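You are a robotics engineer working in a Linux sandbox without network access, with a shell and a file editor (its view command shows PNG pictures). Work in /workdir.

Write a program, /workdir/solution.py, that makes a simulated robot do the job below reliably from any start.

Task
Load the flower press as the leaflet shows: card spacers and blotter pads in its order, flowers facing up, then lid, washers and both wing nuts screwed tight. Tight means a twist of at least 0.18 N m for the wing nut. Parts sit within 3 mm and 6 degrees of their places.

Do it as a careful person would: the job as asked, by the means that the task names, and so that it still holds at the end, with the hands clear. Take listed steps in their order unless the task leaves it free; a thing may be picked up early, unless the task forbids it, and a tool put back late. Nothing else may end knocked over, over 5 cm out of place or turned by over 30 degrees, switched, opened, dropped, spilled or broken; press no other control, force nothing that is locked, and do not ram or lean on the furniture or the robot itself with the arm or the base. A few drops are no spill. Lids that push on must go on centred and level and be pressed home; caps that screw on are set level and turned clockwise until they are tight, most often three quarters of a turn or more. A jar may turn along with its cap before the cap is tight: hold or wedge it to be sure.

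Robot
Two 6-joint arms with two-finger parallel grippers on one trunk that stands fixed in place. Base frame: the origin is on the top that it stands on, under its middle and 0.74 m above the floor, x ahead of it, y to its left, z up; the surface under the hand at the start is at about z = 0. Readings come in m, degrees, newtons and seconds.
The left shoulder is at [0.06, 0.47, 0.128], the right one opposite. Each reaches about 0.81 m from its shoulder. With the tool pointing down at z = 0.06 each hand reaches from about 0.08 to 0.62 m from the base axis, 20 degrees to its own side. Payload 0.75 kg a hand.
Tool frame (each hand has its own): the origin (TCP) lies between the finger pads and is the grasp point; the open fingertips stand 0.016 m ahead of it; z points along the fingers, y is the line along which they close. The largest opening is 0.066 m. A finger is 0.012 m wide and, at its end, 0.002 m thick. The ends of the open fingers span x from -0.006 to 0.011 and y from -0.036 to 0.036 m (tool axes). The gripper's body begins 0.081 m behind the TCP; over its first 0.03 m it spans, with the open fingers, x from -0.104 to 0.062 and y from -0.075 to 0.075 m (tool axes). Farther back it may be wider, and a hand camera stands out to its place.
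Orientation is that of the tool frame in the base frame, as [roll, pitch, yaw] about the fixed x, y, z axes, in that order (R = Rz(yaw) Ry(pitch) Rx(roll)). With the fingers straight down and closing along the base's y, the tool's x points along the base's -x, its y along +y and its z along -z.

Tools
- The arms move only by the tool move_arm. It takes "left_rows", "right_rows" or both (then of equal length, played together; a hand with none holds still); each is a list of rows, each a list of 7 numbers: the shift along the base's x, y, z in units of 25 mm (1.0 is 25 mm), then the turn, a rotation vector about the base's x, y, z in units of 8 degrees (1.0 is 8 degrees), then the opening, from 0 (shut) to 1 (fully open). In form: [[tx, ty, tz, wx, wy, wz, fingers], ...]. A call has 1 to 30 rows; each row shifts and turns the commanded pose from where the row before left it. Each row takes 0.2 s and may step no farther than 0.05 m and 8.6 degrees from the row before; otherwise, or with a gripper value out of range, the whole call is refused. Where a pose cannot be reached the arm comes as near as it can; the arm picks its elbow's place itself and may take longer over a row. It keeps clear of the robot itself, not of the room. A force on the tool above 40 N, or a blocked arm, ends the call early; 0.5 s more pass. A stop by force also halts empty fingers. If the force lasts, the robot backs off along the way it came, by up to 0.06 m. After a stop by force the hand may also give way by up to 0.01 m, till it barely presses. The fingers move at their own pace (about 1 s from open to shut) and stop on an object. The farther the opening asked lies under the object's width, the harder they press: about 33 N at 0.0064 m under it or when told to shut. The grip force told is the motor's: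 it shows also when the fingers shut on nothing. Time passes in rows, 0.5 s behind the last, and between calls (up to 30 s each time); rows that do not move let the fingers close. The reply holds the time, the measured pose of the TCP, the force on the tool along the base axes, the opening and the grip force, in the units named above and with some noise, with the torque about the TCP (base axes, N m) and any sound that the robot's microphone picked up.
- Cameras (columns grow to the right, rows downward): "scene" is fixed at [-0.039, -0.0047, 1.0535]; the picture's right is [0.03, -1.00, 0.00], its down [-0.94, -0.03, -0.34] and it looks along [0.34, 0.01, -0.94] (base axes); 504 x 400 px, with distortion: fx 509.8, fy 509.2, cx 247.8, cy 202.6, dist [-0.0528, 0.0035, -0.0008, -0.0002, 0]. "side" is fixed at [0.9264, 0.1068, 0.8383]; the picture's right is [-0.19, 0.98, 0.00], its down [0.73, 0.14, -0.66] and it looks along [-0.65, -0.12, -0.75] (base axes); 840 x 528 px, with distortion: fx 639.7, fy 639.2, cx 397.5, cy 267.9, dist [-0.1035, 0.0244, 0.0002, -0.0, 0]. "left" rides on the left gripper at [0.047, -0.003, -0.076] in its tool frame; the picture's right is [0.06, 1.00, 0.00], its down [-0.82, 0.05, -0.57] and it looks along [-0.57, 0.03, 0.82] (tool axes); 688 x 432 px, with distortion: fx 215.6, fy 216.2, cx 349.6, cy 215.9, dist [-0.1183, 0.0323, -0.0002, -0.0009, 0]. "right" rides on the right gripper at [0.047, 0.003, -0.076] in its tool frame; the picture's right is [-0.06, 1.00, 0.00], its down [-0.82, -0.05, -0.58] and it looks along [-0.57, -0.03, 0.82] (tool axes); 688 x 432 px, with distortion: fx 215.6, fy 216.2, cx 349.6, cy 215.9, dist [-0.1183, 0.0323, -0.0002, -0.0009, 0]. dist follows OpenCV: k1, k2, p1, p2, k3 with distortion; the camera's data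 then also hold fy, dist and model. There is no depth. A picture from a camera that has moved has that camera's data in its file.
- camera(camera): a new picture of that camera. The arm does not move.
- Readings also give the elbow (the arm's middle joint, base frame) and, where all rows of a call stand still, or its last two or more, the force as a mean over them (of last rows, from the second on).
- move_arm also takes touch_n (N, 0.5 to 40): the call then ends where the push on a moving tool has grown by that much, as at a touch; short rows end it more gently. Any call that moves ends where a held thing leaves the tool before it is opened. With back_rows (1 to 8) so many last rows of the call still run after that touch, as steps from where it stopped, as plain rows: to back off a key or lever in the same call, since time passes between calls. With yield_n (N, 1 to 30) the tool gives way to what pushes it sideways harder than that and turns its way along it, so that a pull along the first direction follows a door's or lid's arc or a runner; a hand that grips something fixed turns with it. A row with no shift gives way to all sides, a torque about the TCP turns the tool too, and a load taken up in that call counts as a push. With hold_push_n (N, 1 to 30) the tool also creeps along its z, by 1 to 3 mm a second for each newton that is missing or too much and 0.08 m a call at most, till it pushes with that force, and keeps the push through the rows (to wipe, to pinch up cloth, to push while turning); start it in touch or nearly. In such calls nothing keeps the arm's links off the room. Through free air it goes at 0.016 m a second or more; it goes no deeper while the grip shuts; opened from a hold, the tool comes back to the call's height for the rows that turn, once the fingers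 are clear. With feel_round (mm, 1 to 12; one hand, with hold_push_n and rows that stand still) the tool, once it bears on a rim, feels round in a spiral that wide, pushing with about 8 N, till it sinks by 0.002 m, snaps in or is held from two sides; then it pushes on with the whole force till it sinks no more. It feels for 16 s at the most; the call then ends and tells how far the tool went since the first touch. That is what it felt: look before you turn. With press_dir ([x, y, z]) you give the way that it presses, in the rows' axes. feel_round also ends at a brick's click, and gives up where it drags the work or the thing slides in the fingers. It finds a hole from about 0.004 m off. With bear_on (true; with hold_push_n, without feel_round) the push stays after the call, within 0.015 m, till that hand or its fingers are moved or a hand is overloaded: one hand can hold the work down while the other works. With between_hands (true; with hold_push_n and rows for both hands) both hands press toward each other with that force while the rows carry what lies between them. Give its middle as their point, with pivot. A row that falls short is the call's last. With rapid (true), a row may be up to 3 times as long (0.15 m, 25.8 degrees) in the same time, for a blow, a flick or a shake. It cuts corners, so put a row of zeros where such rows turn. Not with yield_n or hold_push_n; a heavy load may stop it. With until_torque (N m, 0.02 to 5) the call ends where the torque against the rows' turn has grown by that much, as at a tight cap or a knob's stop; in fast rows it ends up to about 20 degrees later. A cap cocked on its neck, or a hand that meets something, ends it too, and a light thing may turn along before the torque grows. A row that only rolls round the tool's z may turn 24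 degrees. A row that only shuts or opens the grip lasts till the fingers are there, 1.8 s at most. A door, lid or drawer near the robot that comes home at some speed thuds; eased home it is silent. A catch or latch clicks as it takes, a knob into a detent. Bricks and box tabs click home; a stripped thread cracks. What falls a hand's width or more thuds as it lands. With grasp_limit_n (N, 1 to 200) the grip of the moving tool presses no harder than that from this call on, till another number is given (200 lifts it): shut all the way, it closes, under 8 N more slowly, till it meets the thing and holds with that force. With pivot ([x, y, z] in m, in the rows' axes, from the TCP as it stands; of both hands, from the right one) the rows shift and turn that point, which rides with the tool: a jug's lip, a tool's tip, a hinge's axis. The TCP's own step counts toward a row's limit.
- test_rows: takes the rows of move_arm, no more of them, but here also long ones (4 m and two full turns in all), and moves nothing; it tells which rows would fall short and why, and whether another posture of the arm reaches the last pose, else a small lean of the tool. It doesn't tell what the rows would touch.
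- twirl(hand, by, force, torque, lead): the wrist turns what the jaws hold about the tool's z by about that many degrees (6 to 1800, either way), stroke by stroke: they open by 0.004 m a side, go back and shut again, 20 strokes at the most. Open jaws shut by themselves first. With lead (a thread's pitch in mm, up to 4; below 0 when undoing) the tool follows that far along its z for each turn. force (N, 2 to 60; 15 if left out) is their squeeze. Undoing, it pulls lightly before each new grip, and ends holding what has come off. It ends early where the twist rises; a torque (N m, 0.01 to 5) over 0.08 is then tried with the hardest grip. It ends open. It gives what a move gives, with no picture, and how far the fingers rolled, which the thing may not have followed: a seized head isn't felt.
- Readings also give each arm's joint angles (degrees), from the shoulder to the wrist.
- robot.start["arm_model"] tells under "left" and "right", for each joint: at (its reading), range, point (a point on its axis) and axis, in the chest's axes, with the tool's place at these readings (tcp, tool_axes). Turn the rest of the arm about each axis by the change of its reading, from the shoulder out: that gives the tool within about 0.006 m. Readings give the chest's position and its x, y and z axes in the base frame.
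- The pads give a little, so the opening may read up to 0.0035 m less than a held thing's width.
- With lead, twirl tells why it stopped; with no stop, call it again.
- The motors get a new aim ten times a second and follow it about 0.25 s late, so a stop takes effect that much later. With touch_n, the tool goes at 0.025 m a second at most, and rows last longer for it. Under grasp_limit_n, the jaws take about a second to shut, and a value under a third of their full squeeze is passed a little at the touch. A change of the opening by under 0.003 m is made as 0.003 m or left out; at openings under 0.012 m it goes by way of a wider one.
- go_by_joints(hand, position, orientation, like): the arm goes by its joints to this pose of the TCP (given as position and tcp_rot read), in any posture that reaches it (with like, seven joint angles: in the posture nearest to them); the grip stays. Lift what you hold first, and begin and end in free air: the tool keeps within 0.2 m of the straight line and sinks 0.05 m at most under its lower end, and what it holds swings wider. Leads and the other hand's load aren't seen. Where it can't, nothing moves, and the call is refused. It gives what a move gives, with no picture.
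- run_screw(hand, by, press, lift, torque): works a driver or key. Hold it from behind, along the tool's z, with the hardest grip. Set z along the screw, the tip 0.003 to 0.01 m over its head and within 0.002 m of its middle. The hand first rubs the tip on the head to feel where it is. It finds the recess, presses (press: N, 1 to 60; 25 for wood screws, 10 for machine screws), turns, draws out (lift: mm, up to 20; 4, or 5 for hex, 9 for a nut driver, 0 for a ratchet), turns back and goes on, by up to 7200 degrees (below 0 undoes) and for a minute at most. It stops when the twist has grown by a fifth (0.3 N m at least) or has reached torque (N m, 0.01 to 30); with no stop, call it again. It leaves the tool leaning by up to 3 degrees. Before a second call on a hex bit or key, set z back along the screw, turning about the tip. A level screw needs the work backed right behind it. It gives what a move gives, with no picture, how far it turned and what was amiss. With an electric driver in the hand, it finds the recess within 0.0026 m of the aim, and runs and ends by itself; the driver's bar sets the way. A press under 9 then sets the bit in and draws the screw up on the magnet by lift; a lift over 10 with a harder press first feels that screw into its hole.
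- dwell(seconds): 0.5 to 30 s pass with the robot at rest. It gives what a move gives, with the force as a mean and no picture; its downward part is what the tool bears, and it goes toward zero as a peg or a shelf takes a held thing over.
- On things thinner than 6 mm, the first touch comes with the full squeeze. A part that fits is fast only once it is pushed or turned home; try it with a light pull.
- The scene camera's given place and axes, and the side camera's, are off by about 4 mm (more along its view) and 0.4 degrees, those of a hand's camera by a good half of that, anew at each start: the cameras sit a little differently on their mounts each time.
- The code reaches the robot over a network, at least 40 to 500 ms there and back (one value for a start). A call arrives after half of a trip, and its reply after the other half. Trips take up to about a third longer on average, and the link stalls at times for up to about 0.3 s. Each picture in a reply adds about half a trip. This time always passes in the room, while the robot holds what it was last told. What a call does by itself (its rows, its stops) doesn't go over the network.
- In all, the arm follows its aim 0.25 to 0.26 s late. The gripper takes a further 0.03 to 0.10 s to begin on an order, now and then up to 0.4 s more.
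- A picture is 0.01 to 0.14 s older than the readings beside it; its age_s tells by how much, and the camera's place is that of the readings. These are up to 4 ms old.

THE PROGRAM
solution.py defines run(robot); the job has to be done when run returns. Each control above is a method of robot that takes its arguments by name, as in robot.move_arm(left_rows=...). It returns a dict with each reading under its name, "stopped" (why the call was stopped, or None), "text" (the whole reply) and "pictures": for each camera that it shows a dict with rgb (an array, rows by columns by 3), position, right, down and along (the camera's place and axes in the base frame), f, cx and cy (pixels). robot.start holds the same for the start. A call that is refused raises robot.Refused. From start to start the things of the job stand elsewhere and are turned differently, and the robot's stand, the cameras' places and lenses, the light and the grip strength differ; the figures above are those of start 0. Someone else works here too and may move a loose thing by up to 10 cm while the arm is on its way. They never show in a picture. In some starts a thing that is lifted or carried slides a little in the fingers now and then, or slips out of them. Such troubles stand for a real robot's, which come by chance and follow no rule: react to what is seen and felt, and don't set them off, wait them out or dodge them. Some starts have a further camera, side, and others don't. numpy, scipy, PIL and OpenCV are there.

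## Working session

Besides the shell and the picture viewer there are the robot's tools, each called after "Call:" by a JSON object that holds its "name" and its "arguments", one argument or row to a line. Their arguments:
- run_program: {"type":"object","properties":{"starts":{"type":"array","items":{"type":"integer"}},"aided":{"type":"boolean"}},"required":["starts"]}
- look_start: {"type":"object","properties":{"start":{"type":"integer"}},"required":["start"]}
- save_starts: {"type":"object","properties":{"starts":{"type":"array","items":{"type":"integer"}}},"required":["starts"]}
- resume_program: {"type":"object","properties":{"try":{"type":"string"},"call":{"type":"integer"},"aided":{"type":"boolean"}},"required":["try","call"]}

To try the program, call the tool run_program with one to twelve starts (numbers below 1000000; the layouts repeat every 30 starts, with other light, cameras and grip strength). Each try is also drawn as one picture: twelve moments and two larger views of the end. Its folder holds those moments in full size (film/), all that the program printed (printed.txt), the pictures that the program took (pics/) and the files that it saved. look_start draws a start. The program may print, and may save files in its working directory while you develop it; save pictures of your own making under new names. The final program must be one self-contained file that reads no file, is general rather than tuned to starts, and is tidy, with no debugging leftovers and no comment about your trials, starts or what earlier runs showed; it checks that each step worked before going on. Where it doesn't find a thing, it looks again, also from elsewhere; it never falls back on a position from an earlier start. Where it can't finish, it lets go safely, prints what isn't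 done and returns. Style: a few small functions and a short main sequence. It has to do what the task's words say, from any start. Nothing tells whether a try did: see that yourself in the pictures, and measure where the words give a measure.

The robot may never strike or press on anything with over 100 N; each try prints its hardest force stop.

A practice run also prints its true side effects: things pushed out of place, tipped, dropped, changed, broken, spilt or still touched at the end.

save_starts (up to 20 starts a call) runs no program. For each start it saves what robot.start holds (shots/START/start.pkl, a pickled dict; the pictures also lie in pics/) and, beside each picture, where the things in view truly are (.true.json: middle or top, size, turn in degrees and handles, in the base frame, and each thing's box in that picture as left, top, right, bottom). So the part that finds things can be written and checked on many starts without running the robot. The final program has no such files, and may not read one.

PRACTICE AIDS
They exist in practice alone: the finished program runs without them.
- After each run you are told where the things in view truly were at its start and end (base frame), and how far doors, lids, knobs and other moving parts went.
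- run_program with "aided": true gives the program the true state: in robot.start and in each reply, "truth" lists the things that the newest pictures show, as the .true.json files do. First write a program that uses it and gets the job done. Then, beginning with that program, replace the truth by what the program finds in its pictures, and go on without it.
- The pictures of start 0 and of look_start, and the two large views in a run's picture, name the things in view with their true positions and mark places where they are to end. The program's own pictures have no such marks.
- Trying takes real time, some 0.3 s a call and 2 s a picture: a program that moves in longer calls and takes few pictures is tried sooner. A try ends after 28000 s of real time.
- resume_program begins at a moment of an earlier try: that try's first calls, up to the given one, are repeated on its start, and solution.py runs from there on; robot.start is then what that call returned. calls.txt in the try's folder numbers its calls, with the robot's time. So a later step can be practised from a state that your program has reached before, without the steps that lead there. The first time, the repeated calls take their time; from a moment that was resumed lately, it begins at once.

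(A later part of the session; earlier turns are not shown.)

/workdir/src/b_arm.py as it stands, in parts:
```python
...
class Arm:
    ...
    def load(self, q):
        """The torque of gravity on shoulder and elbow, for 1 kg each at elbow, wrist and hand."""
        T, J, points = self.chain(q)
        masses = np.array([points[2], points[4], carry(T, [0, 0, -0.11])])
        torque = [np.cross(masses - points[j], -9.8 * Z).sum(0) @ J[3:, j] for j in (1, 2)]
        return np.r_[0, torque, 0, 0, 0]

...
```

```bash
cd /workdir; cat src/b_arm.py
```

```text
# ---------------------------------------------------------------- arms

class Arm:
    """One arm: its kinematics, their calibration, and moves that allow for joint friction."""

    MOVING = [0, 1, 3, 4, 5, 6]
    # Joint zeros, flex under gravity, camera mount, foot of the arm, link lengths.
    SIGMA = np.r_[[0.045] * 6, [0.001] * 2, [0.003] * 3, [0.004] * 3, [0.0015] * 3, [0.004] * 3,
                  [0.0006] * 2]

    def __init__(self, robot, name):
        start = robot.start
        model = start["arm_model"][name]
        chest = pose(start["chest position"], np.array(start["chest axes"]).T)
        self.robot, self.name, self.side = robot, name, 1 if name == "left" else -1
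        self.zero = np.radians(model["at"])[self.MOVING]
        self.limits = np.radians(model["range"])[self.MOVING]
        self.points = carry(chest, np.array(model["point"])[self.MOVING])
        self.axes = unit(np.array(model["axis"])[self.MOVING]) @ chest[:3, :3].T
        self.home = chest @ pose(model["tcp"], Rotation.from_matrix(np.array(model["tool_axes"]).T).as_matrix())
        self.nominal_mount = inverse(self.home) @ camera_pose(start["pictures"][name])
        self.calibration = np.zeros(len(self.SIGMA))
        self.bias, self.lead = np.zeros(6), np.zeros(6)
        self.opening, self.held, self.white = FULL_OPENING, None, None
        self.note(start)
        self.command = self.chain(self.q)[0]

    def chain(self, q, stretch=(0, 0)):
        """The tool's pose, its Jacobian and the joints' places at these angles."""
        T, axes, points = np.eye(4), [], []
        for j, (axis, point, angle) in enumerate(zip(self.axes, self.points, q - self.zero)):
            if j in (2, 4):
                T = T @ pose(unit(point - self.points[j // 2]) * stretch[j // 4])
            axes.append(T[:3, :3] @ axis)
            points.append(T[:3, :3] @ point + T[:3, 3])
            R = cv2.Rodrigues(axis * angle)[0]
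            T = T @ pose(point - R @ point, R)
        T, axes, points = T @ self.home, np.array(axes), np.array(points)
        return T, np.vstack([np.cross(axes, T[:3, 3] - points).T, axes.T]), points

    def load(self, q):
        """The torque of gravity on shoulder and elbow, for 1 kg each at elbow, wrist and hand."""
        T, J, points = self.chain(q)
        masses = np.array([points[2], points[4], carry(T, [0, 0, -0.11])])
        torque = [np.cross(masses - points[j], -9.8 * Z).sum(0) @ J[3:, j] for j in (1, 2)]
        return np.r_[0, torque, 0, 0, 0]

    def tool(self, q=None, change=0.0):
        """Where the tool truly is at these readings."""
        q, c = self.q if q is None else q, self.calibration + change
        flex = np.r_[0, c[6:8], 0, 0, 0] * self.load(q)
        return twist(c[14:20]) @ self.chain(q + c[:6] + flex, c[20:22])[0]

    def mount(self, change=0.0):
        return self.nominal_mount @ twist((self.calibration + change)[8:14])

    def camera(self, q, change=0.0):
        return self.tool(q, change) @ self.mount(change)

    def adjust(self, change):
        self.calibration = self.calibration + change

    def solve(self, goal, q=None):
        """The readings at which the tool is truly at goal, or None if it is out of reach."""
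        if q is None:
            wrist = carry(goal, [0, 0, -0.2]) - self.points[0]
            q = np.radians([heading(wrist) * self.axes[0, 2], 10, 90, 0, 80, 0])
            for _ in range(12):
                T, J, _ = self.chain(q)
                error = np.r_[goal[:3, 3] - T[:3, 3], 0.3 * np.cross(T[:3, 2], goal[:3, 2])]
                J = np.vstack([J[:3], 0.3 * (J[3:] - np.outer(T[:3, 2], T[:3, 2] @ J[3:]))])
                q = q + np.clip(np.linalg.solve(J.T @ J + 1e-3 * np.eye(6), J.T @ error), -0.4, 0.4)
            T, J, _ = self.chain(q)
            q[5] = np.radians(wrap(np.degrees(gap(goal, T)[3:] @ J[3:, 5])))
        for _ in range(25):
            error = gap(goal, self.tool(q))
            if np.abs(error).max() < 2e-5:
                margin = np.radians([3, 3, 18, 3, 3, 5])
                inside = (q > self.limits[:, 0] + margin) & (q < self.limits[:, 1] - margin)
                return q if inside.all() else None
            J = self.chain(q)[1]
            q = q + np.clip(np.linalg.solve(J.T @ J + 1e-6 * np.eye(6), J.T @ error), -0.3, 0.3)
        return None

    def note(self, reply):
        """Take over the readings of a reply."""
        name = self.name
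        q = np.radians(reply[name + "_joint angles"])[self.MOVING]
        read = pose(reply[name + "_position"],
                    Rotation.from_euler("xyz", reply[name + "_tcp_rot"], degrees=True).as_matrix())
        T, J, _ = self.chain(q)
        weight = 1 / np.r_[[1e-4] * 3, [8e-4] * 3] ** 2
        self.q = q + np.linalg.solve(J.T @ (J * weight[:, None]) + np.eye(6) / 8e-4 ** 2,
                                     J.T @ (weight * gap(read, T)))
        self.width, self.squeeze = reply[name + "_width"], reply[name + "_gripper_force"]
        self.force, self.torque = np.array(reply[name + "_force"]), np.array(reply[name + "_torque"])

    def send(self, commands, **options):
        """Play commanded poses, one a row; the reason for a stop, or None."""
        rows, last = [], self.command
        for T in commands:
            step = gap(T, last)
            roll = abs(step[3:] @ last[:3, 2])
            most = 23 if np.linalg.norm(step[3:]) - roll < 1e-9 else 8.4
            count = int(max(np.linalg.norm(step[:3]) / 0.048, np.degrees(np.linalg.norm(step[3:])) / most)) + 1
            row = np.r_[step[:3] / 0.025, np.degrees(step[3:]) / 8] / count
            rows += [row.tolist() + [float(np.clip(self.opening / FULL_OPENING, 0, 1))]] * count
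            last = T
        for first in range(0, len(rows), 30):
            reply = self.robot.move_arm(**{self.name + "_rows": rows[first:first + 30]}, **options)
            self.note(reply)
            if reply["stopped"]:
                self.command = self.chain(self.q + SAG * self.load(self.q) + self.bias)[0]
                return reply["stopped"]
        self.command = last
        return None

    def follow(self, path, rest=1, learn=0.0, **options):
        """Lead the joints along path, each ahead of its aim by its friction."""
        commands, last = [], self.q
        for i, q in enumerate(path):
            ahead = path[min(i + 1, len(path) - 1)]
            self.lead = np.clip((ahead - last) / np.radians(0.06), -1, 1)
            aim = q + SAG * self.load(q) + self.bias + FRICTION * self.lead
            commands.append(self.chain(aim)[0])
            last = q
        stopped = self.send(commands + commands[-1:] * rest, **options)
        if not stopped:
            self.bias = self.bias + learn * np.clip(path[-1] - self.q, -0.03, 0.03)
        return stopped

    def route(self, goals, speed):
        """Joint angles, one set a row, on straight lines through goals, easing in at the last."""
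        path, q, T = [], self.q, self.tool()
        for goal in goals:
            near = np.linalg.norm(gap(goal, T)[3:]) < 0.5
            end = self.solve(goal, q) if near else None
            end = self.solve(goal) if end is None else end
            if end is None:
                raise Failed(f"the {self.name} hand cannot reach {goal[:3, 3].round(3)}")
            shift = goal[:3, 3] - T[:3, 3]
            rows = max(np.linalg.norm(shift) / (0.2 * speed), np.abs(end - q).max() / np.radians(7.5))
            parts = np.linspace(0, 1, int(rows) + 2)[1:]
            if goal is goals[-1] and rows > 1:
                parts = np.sin(np.linspace(0, np.pi / 2, int(1.35 * rows) + 2)[1:])
            for part in parts:
                between = q + part * (end - q)
                straight = self.solve(pose(T[:3, 3] + part * shift, self.tool(between)[:3, :3]), between)
                path.append(between if straight is None else straight)
            q, T = end, goal
        return path

    def go(self, *goals, speed=0.17, opening=None, rest=1, learn=0.7, **options):
        """Move the tool through goals."""
        if opening is not None:
            self.opening = opening
        return self.follow(self.route(goals, speed), rest, learn, **options)

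    def settle(self, goal, frame=np.eye(4), within=(0.0007, 0.001, 1.0), tries=6):
        """Correct until frame, which rides on the tool, is at goal: sideways, in height, in degrees."""
        for attempt in range(tries + 1):
            error = gap(goal, self.tool() @ frame)
            sizes = np.linalg.norm(error[:2]), abs(error[2]), np.degrees(np.linalg.norm(error[3:]))
            if np.all(np.array(sizes) < within):
                return True
            if attempt < tries:
                self.go(goal @ inverse(frame), speed=0.04, rest=1, learn=0.6)
        return False

    def grip(self, opening, **options):
        """Open or shut the fingers where the hand stands."""
        self.opening = opening
        return self.send([self.command] * 2, **options)

    def resync(self):
        """In free air, make the commanded pose a known one."""
        T = self.chain(self.q + SAG * self.load(self.q))[0]
        angles = Rotation.from_matrix(T[:3, :3]).as_euler("xyz", degrees=True)
        like = np.insert(np.degrees(self.q), 2, 0.0)
        self.note(self.robot.go_by_joints(hand=self.name, position=T[:3, 3].tolist(),
                                          orientation=angles.tolist(), like=like.tolist()))
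        self.command, self.bias = T, np.zeros(6)
```

```bash
cd /workdir; cat src/c_see.py
```

```text
# ---------------------------------------------------------------- pictures

def camera_pose(picture):
    axes = np.array([picture["right"], picture["down"], picture["along"]]).T
    return pose(picture["position"], Rotation.from_matrix(axes).as_matrix())


def disc(radius):
    return cv2.getStructuringElement(cv2.MORPH_ELLIPSE, (2 * radius + 1,) * 2)


def log_colour(rgb):
    c = np.log(np.asarray(rgb, np.float32) + 2)
    return np.stack([c[..., 0] - c[..., 1], c[..., 2] - c[..., 1], c[..., 1]], -1)


class View:
    """A picture with its lens and the camera's pose."""

    def __init__(self, picture, arm=None):
        self.image = picture["rgb"].astype(np.float32)
        self.size = np.array(self.image.shape[1::-1])
        self.focal = np.array([picture["f"], picture.get("fy", picture["f"])])
        self.middle = np.array([picture["cx"], picture["cy"]])
        self.distortion = np.array(picture.get("dist", np.zeros(5)), float)
        self.arm, self.q = arm, arm.q if arm else None
        self.pose = arm.camera(arm.q) if arm else camera_pose(picture)
        self.colour = log_colour(cv2.GaussianBlur(self.image, (0, 0), 0.8))
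        self.board = self.board_colour() if arm is None or arm.white is None else arm.white
        self.colour -= self.board
        self.fingers = self.finger_mask() if arm else np.zeros(self.image.shape[:2], np.uint8)
        self.hidden = cv2.dilate(self.fingers, disc(4))

    def board_colour(self):
        """The board's colour under this light: the commonest bluish grey that is not very bright."""
        c = self.colour[::3, ::3].reshape(-1, 3)
        c = c[(c[:, 2] > np.log(48)) & (c[:, 2] < np.log(165)) & (np.abs(c[:, 0] + c[:, 1]) < 0.25)]
        blue = c[:, 1] - c[:, 0]
        bins = np.arange(-0.3, 0.45, 0.02)
        counts = np.convolve(np.histogram(blue, bins)[0], [1, 2, 3, 2, 1], "same")
        peak = bins[np.flatnonzero(counts > 0.35 * counts.max())[-1]]
        return np.median(c[np.abs(blue - peak + 0.02) < 0.07], axis=0)

    def finger_mask(self):
        """The black regions that reach into the picture from its lower part."""
        bright = cv2.GaussianBlur(self.image.max(2), (0, 0), 1.2)
        limit = 0.52 * np.exp(self.board[2])
        dark = cv2.morphologyEx((bright < limit).astype(np.uint8), cv2.MORPH_OPEN, disc(2))
        dark[:int(0.33 * self.size[1])] = 0
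        labels = cv2.connectedComponents(dark)[1]
        return (np.isin(labels, labels[-1]) & (labels > 0)).astype(np.uint8)

    def lens(self, points):
        """Pixels of points given in the camera's frame."""
        u = np.clip(points[..., :2] / np.maximum(points[..., 2:], 1e-3), -5, 5)
        x, y = u[..., :1], u[..., 1:]
        r2 = x * x + y * y
        k1, k2, p1, p2, k3 = self.distortion
        skew = np.concatenate([2 * p1 * x * y + p2 * (r2 + 2 * x * x), p1 * (r2 + 2 * y * y) + 2 * p2 * x * y], -1)
        return (u * (1 + r2 * (k1 + r2 * (k2 + r2 * k3))) + skew) * self.focal + self.middle

    def pixels(self, points):
        return self.lens(carry(inverse(self.pose), points))

    def rays(self, pixels):
        K = np.array([[self.focal[0], 0, self.middle[0]], [0, self.focal[1], self.middle[1]], [0, 0, 1]])
        u = cv2.undistortPointsIter(np.array(pixels, float).reshape(-1, 1, 2), K, self.distortion,
                                    None, None, (3, 40, 1e-8)).reshape(-1, 2)
        return unit(np.c_[u, np.ones(len(u))]) @ self.pose[:3, :3].T

    @staticmethod
    def sample(layer, pixels, outside=0):
        pixels = pixels.astype(np.float32)
        return cv2.remap(layer, pixels[..., 0], pixels[..., 1], cv2.INTER_LINEAR, borderValue=outside)

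    def hide(self, points):
        """Mark what lies behind these points' hull as hidden."""
        mask = np.zeros_like(self.hidden)
        outline = cv2.convexHull(np.clip(self.pixels(points), -3000, 3000).astype(np.int32))
        self.hidden = self.hidden | cv2.dilate(cv2.fillConvexPoly(mask, outline, 1), disc(5))

    def from_above(self, height, step=0.0015):
        """The plane at this height as a map: its points, their colours, and which are in sight."""
        x, y = np.meshgrid(np.arange(0.02, 0.64, step), np.arange(-0.58, 0.58, step), indexing="ij")
        points = np.stack([x, y, np.full_like(x, height)], -1)
        pixels = self.pixels(points)
        steep = unit(self.pose[:3, 3] - points)[..., 2] > 0.5
        return points, self.sample(self.colour, pixels), steep & (self.sample(self.hidden, pixels, 1) == 0)


def classify(colour):
    """The name in PALETTE nearest to each colour."""
    names = np.array(list(PALETTE))
    distances = [(((colour - c) * [1, 1, 0.35]) ** 2).sum(-1) for c in PALETTE.values()]
    return names[np.argmin(distances, axis=0)]


class Part:
    """A flat part. Its frame lies in the middle of its top face, with y along its length."""

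    def __init__(self, kind, where):
        self.kind, self.pose, self.state = kind, where, "loose"
        self.thickness = THICKNESS.get(kind, 0.004)
        if kind == "washer":
            edges = [self.circle(0, WASHER_RADIUS, 1, 36), self.circle(0, WASHER_BORE, -1, 16)]
        else:
            edges = [self.rectangle(*(BOARD_SIZE if kind == "board" else PLATE_SIZE))]
        if kind not in ("washer", "board", "base"):
            edges += [self.circle(y, HOLE_RADIUS, -1, 14) for y in (-HOLE_AT, HOLE_AT)]
        self.points, self.normals = (np.concatenate(e) for e in zip(*edges))
        inside, outside = {"lid": ("wood", "board"), "base": ("wood", "board"), "washer": ("white", "board"),
                           "board": ("board", "table")}.get(kind, (kind, "board"))
        rgb = [np.exp(np.array([c[0], 0, c[1]]) + c[2]) for c in (PALETTE[inside], PALETTE[outside])]
        self.contrast = (rgb[0] - rgb[1]) / ((rgb[0] - rgb[1]) ** 2).sum()

    @staticmethod
    def rectangle(width, length):
        spacing = 0.01 if length < 0.5 else 0.015
        points, normals = [], []
        for sign in (-1, 1):
            for y in np.arange(spacing / 2, length, spacing) - length / 2:
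                points.append([sign * width / 2, y, 0])
                normals.append(sign * X)
            for x in np.linspace(-0.42, 0.42, max(9, int(width / spacing))) * width:
                points.append([x, sign * length / 2, 0])
                normals.append(sign * Y)
        return np.array(points), np.array(normals)

    @staticmethod
    def circle(y, radius, outward, count):
        angles = np.arange(count) * 2 * np.pi / count
        ring = np.c_[np.cos(angles), np.sin(angles), np.zeros(count)]
        return radius * ring + y * Y, outward * ring

    def adjust(self, change):
        self.pose = self.pose @ twist(change)

    def edges(self, view, relative, reach, hidden=None):
        """Seek the top face's edges within reach pixels of where the pose in the camera puts them.

        Gives the points in sight, the pixels found, the edges' normals there and their weights.
        """
        hidden = view.hidden if hidden is None else hidden
        points = carry(relative, self.points)
        normals = self.normals @ relative[:3, :3].T
        pixels = view.lens(points)
        along = unit(view.lens(points + 1e-4 * np.cross(relative[:3, 2], normals)) - pixels)
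        across = np.c_[along[:, 1], -along[:, 0]]
        across *= np.sign(((view.lens(points + 1e-4 * normals) - pixels) * across).sum(1))[:, None]
        steps = np.arange(-reach - 1, reach + 1.01, 0.5)
        lines = pixels[:, None] + steps[:, None] * across[:, None]
        steep = -unit(points) @ relative[:3, 2] > 0.35
        clear = (view.sample(hidden, lines, 1).max(1) == 0) & (points[:, 2] > 0.03) & steep
        if clear.sum() < 6:
            return None
        profile = view.sample(view.image, lines[clear]) @ self.contrast / np.exp(view.board[2])
        fall, steps = profile[:, :-2] - profile[:, 2:], steps[1:-1]
        best = np.clip((fall * (1 - 0.3 * (steps / reach) ** 2)).argmax(1), 1, len(steps) - 2)
        a, b, c = (fall[np.arange(len(best)), best + i] for i in (-1, 0, 1))
        offset = steps[best] + 0.5 * np.clip(0.5 * (a - c) / np.minimum(a - 2 * b + c, -1e-6), -1, 1)
        wall = ((view.lens(points - self.thickness * relative[:3, 2]) - pixels) * across).sum(1)[clear]
        weights = (b > 0.07) * np.where((wall > 0.3) & (self.kind != "board"), 0.1, 1.0)
        return self.points[clear], pixels[clear] + offset[:, None] * across[clear], across[clear], weights


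def edge_errors(view, relative, found):
    """The edges' distances (pixels) from the model, and their slopes for a twist of the camera's frame."""
    points, pixels, across, _ = found
    points = carry(relative, points)
    here = view.lens(points)
    slopes = np.stack([((view.lens(points + 1e-5 * e) - here) * across).sum(1) / 1e-5 for e in np.eye(3)], 1)
    return ((here - pixels) * across).sum(1), np.c_[slopes, np.cross(points, slopes)]


def adjoint(T):
    R, p = T[:3, :3], T[:3, 3]
    return np.block([[R, np.cross(p, R.T).T], [np.zeros((3, 3)), R]])


def share_matched(errors, weights):
    return np.mean((np.abs(errors) < np.where(weights < 1, 1.5, 0.8)) & (weights > 0))


def fit_alone(view, part, relative, sigma, reaches=(8, 5, 3, 2), hidden=None):
    """Fit a part's pose in the camera's frame; gives it and the share of the edges that match."""
    change, share = np.zeros(6), 0.0
    for reach in reaches:
        found = part.edges(view, relative @ twist(change), reach, hidden)
        if found is None:
            return relative, 0.0
        for _ in range(4):
            errors, slopes = edge_errors(view, relative @ twist(change), found)
            slopes = slopes @ adjoint(relative @ twist(change))
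            weights = found[3] / (1 + (errors / (0.2 * reach)) ** 2) / 0.4 ** 2
            change -= np.linalg.solve(slopes.T @ (slopes * weights[:, None]) + np.diag(sigma ** -2.0),
                                      slopes.T @ (weights * errors) + change / sigma ** 2)
        share = share_matched(errors, found[3])
    return relative @ twist(change), share


def find_parts(view):
    """The plates and washers that lie wholly in sight, as (kind, pose of the top face)."""
    step, found = 0.0015, []
    points, colour, visible = view.from_above(BASE_TOP, step)
    names = classify(colour)
    names[~visible | (colour[..., 2] < -0.6)] = "board"
    taken = np.zeros(names.shape, np.uint8)
    for name in ("card", "pink", "blue", "yellow", "green", "wood", "white"):
        mask = ((names == name) & (taken == 0)).astype(np.uint8)
        if name == "white":
            mask = (np.isin(names, ("white", "table")) & (taken == 0) & (colour[..., 2] > 0.25)).astype(np.uint8)
        mask = cv2.morphologyEx(mask, cv2.MORPH_OPEN, disc(1))
        filled = cv2.drawContours(np.zeros_like(mask), cv2.findContours(
            mask, cv2.RETR_EXTERNAL, cv2.CHAIN_APPROX_SIMPLE)[0], -1, 1, -1) if name != "white" else mask
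        filled = cv2.morphologyEx(filled, cv2.MORPH_CLOSE, disc(3))
        filled = cv2.morphologyEx(filled, cv2.MORPH_OPEN, disc(4 if name == "white" else 7))
        for contour in cv2.findContours(filled, cv2.RETR_EXTERNAL, cv2.CHAIN_APPROX_NONE)[0]:
            box = cv2.boxPoints(cv2.minAreaRect(contour))[:, ::-1] * step + points[0, 0, :2]
            short, long = sorted([box[1] - box[0], box[2] - box[1]], key=np.linalg.norm)
            width, length = np.linalg.norm(short), np.linalg.norm(long)
            inside = cv2.drawContours(np.zeros_like(mask), [contour], -1, 1, -1)
            if name == "white":
                around = (cv2.dilate(inside, disc(9)) > cv2.dilate(inside, disc(4))) & visible
                fits = 0.017 < width and length < 0.03 and np.mean(names[around] == "board") > 0.8
                kind, long = "washer", Y
            else:
                fits = 0.038 < width < 0.066 and 0.145 < length < 0.205
                fits = fits and cv2.contourArea(contour) * step ** 2 > 0.72 * width * length
                plain = np.mean(colour[inside > 0][:, 0] < -0.2) < 0.03
                kind = name if name != "wood" else "base" if plain else "lid"
            if fits and visible[cv2.dilate(inside, disc(1)) > 0].mean() > 0.99:
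                top = RACK_TOP + THICKNESS["lid"] if kind == "lid" else BASE_TOP
                middle, eye = np.r_[box.mean(0), BASE_TOP], view.pose[:3, 3]
                middle = middle + (eye - middle) * (top - BASE_TOP) / (eye[2] - BASE_TOP)
                found.append((kind, pose(middle) @ turn(Z, wrap(heading(long) - 90, 180))))
                taken |= cv2.dilate(inside, disc(2))
    return found
```

View /workdir/start0/pics/000_side.png

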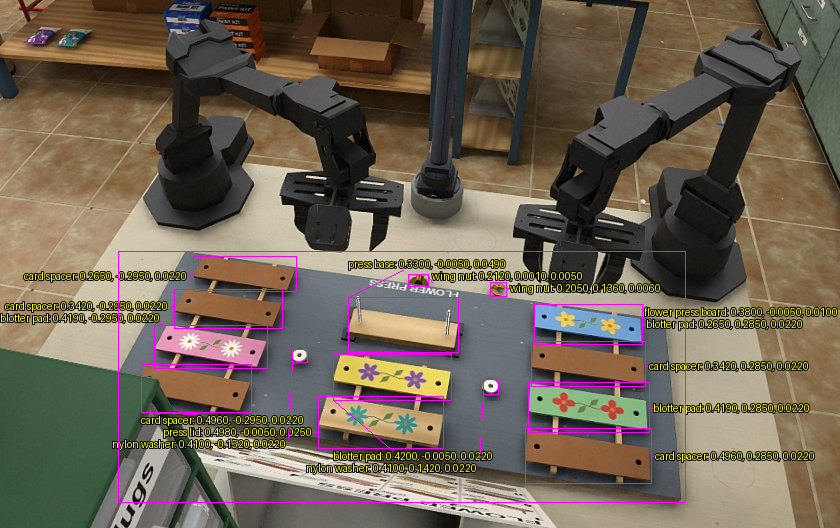

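```bash
cd /workdir; ls runs/005 runs/005/* | head -60; cat shots/0/pics/000_scene.true.json | head -c 3500; ls an; cat an/t_find.py
```

```text
{"time_s": 0.0, "things": [{"name": "card spacer", "centre": [0.342, 0.285, 0.022], "size": [0.17, 0.048, 0.004], "yaw": -90.0, "tilt": 0, "foot_top_z": [0.02, 0.024], "box": [77, 182, 157, 206]}, {"name": "blotter pad", "centre": [0.419, -0.295, 0.022], "size": [0.17, 0.048, 0.004], "yaw": -90.0, "tilt": 0, "foot_top_z": [0.02, 0.024], "box": [342, 159, 419, 180]}, {"name": "card spacer", "centre": [0.265, -0.295, 0.022], "size": [0.17, 0.048, 0.004], "yaw": -90.0, "tilt": 0, "foot_top_z": [0.02, 0.024], "box": [345, 224, 425, 249]}, {"name": "blotter pad", "centre": [0.265, 0.285, 0.022], "size": [0.17, 0.048, 0.004], "yaw": -90.0, "tilt": 0, "foot_top_z": [0.02, 0.024], "box": [72, 216, 154, 240]}, {"name": "card spacer", "centre": [0.496, 0.285, 0.022], "size": [0.17, 0.048, 0.004], "yaw": -90.0, "tilt": 0, "foot_top_z": [0.02, 0.024], "box": [101, 126, 147, 142]}, {"name": "blotter pad", "centre": [0.42, -0.005, 0.022], "size": [0.17, 0.048, 0.004], "yaw": -90.0, "tilt": 0, "foot_top_z": [0.02, 0.024], "box": [213, 155, 289, 177]}, {"name": "card spacer", "centre": [0.342, -0.295, 0.022], "size": [0.17, 0.048, 0.004], "yaw": -90.0, "tilt": 0, "foot_top_z": [0.02, 0.024], "box": [343, 191, 416, 214]}, {"name": "blotter pad", "centre": [0.419, 0.285, 0.022], "size": [0.17, 0.048, 0.004], "yaw": -90.0, "tilt": 0, "foot_top_z": [0.02, 0.024], "box": [82, 152, 160, 173]}, {"name": "card spacer", "centre": [0.496, -0.295, 0.022], "size": [0.17, 0.048, 0.004], "yaw": -90.0, "tilt": 0, "foot_top_z": [0.02, 0.024], "box": [364, 129, 417, 150]}, {"name": "press lid", "centre": [0.498, -0.005, 0.025], "size": [0.17, 0.048, 0.01], "yaw":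 -90.0, "tilt": 0, "foot_top_z": [0.02, 0.03], "box": [214, 122, 286, 144]}, {"name": "nylon washer", "centre": [0.41, 0.142, 0.022], "size": [0.022, 0.022, 0.004], "yaw": -90.0, "tilt": 0, "foot_top_z": [0.02, 0.024], "box": [180, 163, 190, 172]}, {"name": "nylon washer", "centre": [0.41, -0.152, 0.022], "size": [0.022, 0.022, 0.004], "yaw": -90.0, "tilt": 0, "foot_top_z": [0.02, 0.024], "box": [312, 167, 322, 177]}, {"name": "wing nut", "centre": [0.205, 0.136, 0.006], "size": [0.034, 0.015, 0.019], "yaw": 159.0, "tilt": 98, "foot_top_z": [-0.006, 0.018], "box": [175, 251, 187, 267]}, {"name": "wing nut", "centre": [0.212, 0.001, 0.005], "size": [0.034, 0.015, 0.019], "yaw": -90.0, "tilt": 115, "foot_top_z": [-0.005, 0.016], "box": [237, 255, 253, 265]}, {"name": "press base", "centre": [0.33, -0.005, 0.049], "size": [0.17, 0.048, 0.073], "yaw": -90.0, "tilt": 0, "foot_top_z": [0.012, 0.085], "box": [210, 192, 289, 217]}, {"name": "flower press board", "centre": [0.38, -0.005, 0.01], "size": [0.84, 0.31, 0.02], "yaw": -90.0, "tilt": 0, "foot_top_z": [0.0, 0.02], "box": [52, 120, 442, 259]}]}005_start0.pkl
005_start1.pkl
005_start17.pkl
cal.py
cal2.py
col.py
fing.py
fr.py
fr2.py
kin.py
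t_find.py
vis.py
x.py
x2.py
import sys,json,glob,pickle,time
exec(open('src/a_base.py').read()+open('src/b_arm.py').read()+open('src/c_see.py').read())
class R: pass
for s in range(40):
    d=pickle.load(open(f'shots/{s}/start.pkl','rb')); T=sum([json.load(open(f))['things'] for f in glob.glob(f'shots/{s}/pics/*.true.json')],[])
    r=R(); r.start=d; out=''
    for h in('scene','left','right'):
        v=View(d['pictures'][h],Arm(r,h) if h!='scene' else None); t=time.time()
        out+=' | %s'%np.round(v.board,2)[:2]
        for k,P in find_parts(v):
            e=min((np.linalg.norm(np.array(t['centre'])[:2]-P[:2,3]),t['name']) for t in T if t['name']!='flower press board')
            ok={'card':'card spacer','lid':'press lid','base':'press base','washer':'nylon washer'}.get(k,'blotter pad')==e[1]
            out+=' %s%.0f%s'%(k[:2],e[0]*1e3,'' if ok else '!!')
    print(s,out)
print(time.time())ls: cannot access 'runs/005': No such file or directory
ls: cannot access 'runs/005/*': No such file or directory
```

```bash
cd /workdir; ls runs; ls runs/005_start0 | head; ls runs/005_start0/pics | head -5;  cat an/cal2.py | head -80; python3 -c "
import pickle,glob
f=glob.glob('runs/005*start0*/**/log.pkl',recursive=True); print(f)
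L=pickle.load(open(f[0],'rb')); print(type(L),len(L)); print(type(L[0]), L[0].keys() if hasattr(L[0],'keys') else [type(x) for x in L[0]])
"
```

```text
003_start7
004_start0
005_start0
005_start1
005_start17
006_start1
calls.txt
film
film.png
log.pkl
pics
printed.txt
solution.py
000_left.json
000_left.png
000_right.json
000_right.png
000_scene.json
import sys; sys.path.insert(0,'an')
from kin import *
from vis import *
from scipy.optimize import least_squares
np.set_printoptions(precision=2,suppress=True,linewidth=200,floatmode='fixed',sign=' ')
def grav(K,q):
    # torque on each joint from unit masses at elbow, wrist and hand
    T=np.eye(4);A=[];P=[]
    for a,p,d in zip(K.ax,K.pt,q-K.at):
        A.append(T[:3,:3]@a);P.append(T[:3,:3]@p+T[:3,3])
        M=np.eye(4); M[:3,:3]=Rot.from_rotvec(a*d).as_matrix(); M[:3,3]=p-M[:3,:3]@p; T=T@M
    T=T@K.T0
    ms=[(P[2],2,1.0),(P[4],4,1.0),(ap(T,np.array([-0.01,0,-0.11])),6,1.0)]
    return np.array([sum(m*np.cross(c-P[j],[0,0,-9.8])@A[j] for c,n,m in ms if j<n) for j in range(6)])
for run in sys.argv[1:]:
    am,out=pickle.load(open(f'an/{run}.pkl','rb')); K=Kin({'arm_model':am,'chest position':[0,0,0]},'right')
    out=[o for o in out if o['n']>100 and o['med']<0.25]
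    X=[inv(o['tool'])@o['read'] for o in out]; print(run,len(out),'cam in tool',X[0][:3,3]*1e3,np.std([x[:3,3] for x in X],0)*1e3, Rot.from_matrix(X[0][:3,:3]).as_euler('xyz',degrees=True))
    X=X[0]
    for o in out: o['g']=grav(K,o['q']); o['Lh']=np.linalg.cholesky(np.linalg.inv(np.linalg.inv(o['H'])*0.3**2+np.diag([1e-4]*3+[3e-4]*3)**2)).T
    def pred(x,o): return ex(x[18:24])@K.fk(o['q']+x[:6]+x[6:12]*o['g'])@X@ex(x[12:18])
    def err(x,o):
        D=inv(o['T'])@pred(x,o); return np.r_[D[:3,3],Rot.from_matrix(D[:3,:3]).as_rotvec()]
    for name,sig in(('off+cam',[.03]*6+[1e-9]*6+[.003]*3+[.005]*3+[1e-7]*6),('+grav',[.03]*6+[.01]*6+[.003]*3+[.005]*3+[1e-7]*6),('+base',[.03]*6+[.01]*6+[.003]*3+[.005]*3+[.003]*3+[.005]*3)):
        sig=np.array(sig)
        s=least_squares(lambda y:np.r_[np.concatenate([o['Lh']@err(y*sig,o) for o in out]),y],np.zeros(24),loss='soft_l1'); x=s.x*sig
        E=np.array([err(x,o) for o in out])
        print(name,'cost %.0f'%s.cost,'rms mm',E[:,:3].std(0)*1e3,'max',np.abs(E[:,:3]).max(0)*1e3,'deg',np.degrees(E[:,3:].std(0)))
        print('    off',np.degrees(x[:6]),'comp deg/Nm',np.degrees(x[6:12]),'cam',x[12:15]*1e3,np.degrees(x[15:18]),'base',x[18:21]*1e3,np.degrees(x[21:]))
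    print('  g',out[3]['g'],'dp',(out[3]['T']-out[3]['read'])[:3,3]*1e3,Rot.from_matrix(out[3]['T'][:3,:3]@out[3]['read'][:3,:3].T).as_rotvec(degrees=True))
['runs/005_start0/log.pkl']
<class 'list'> 112
<class 'dict'> dict_keys(['kind', 'r'])
```

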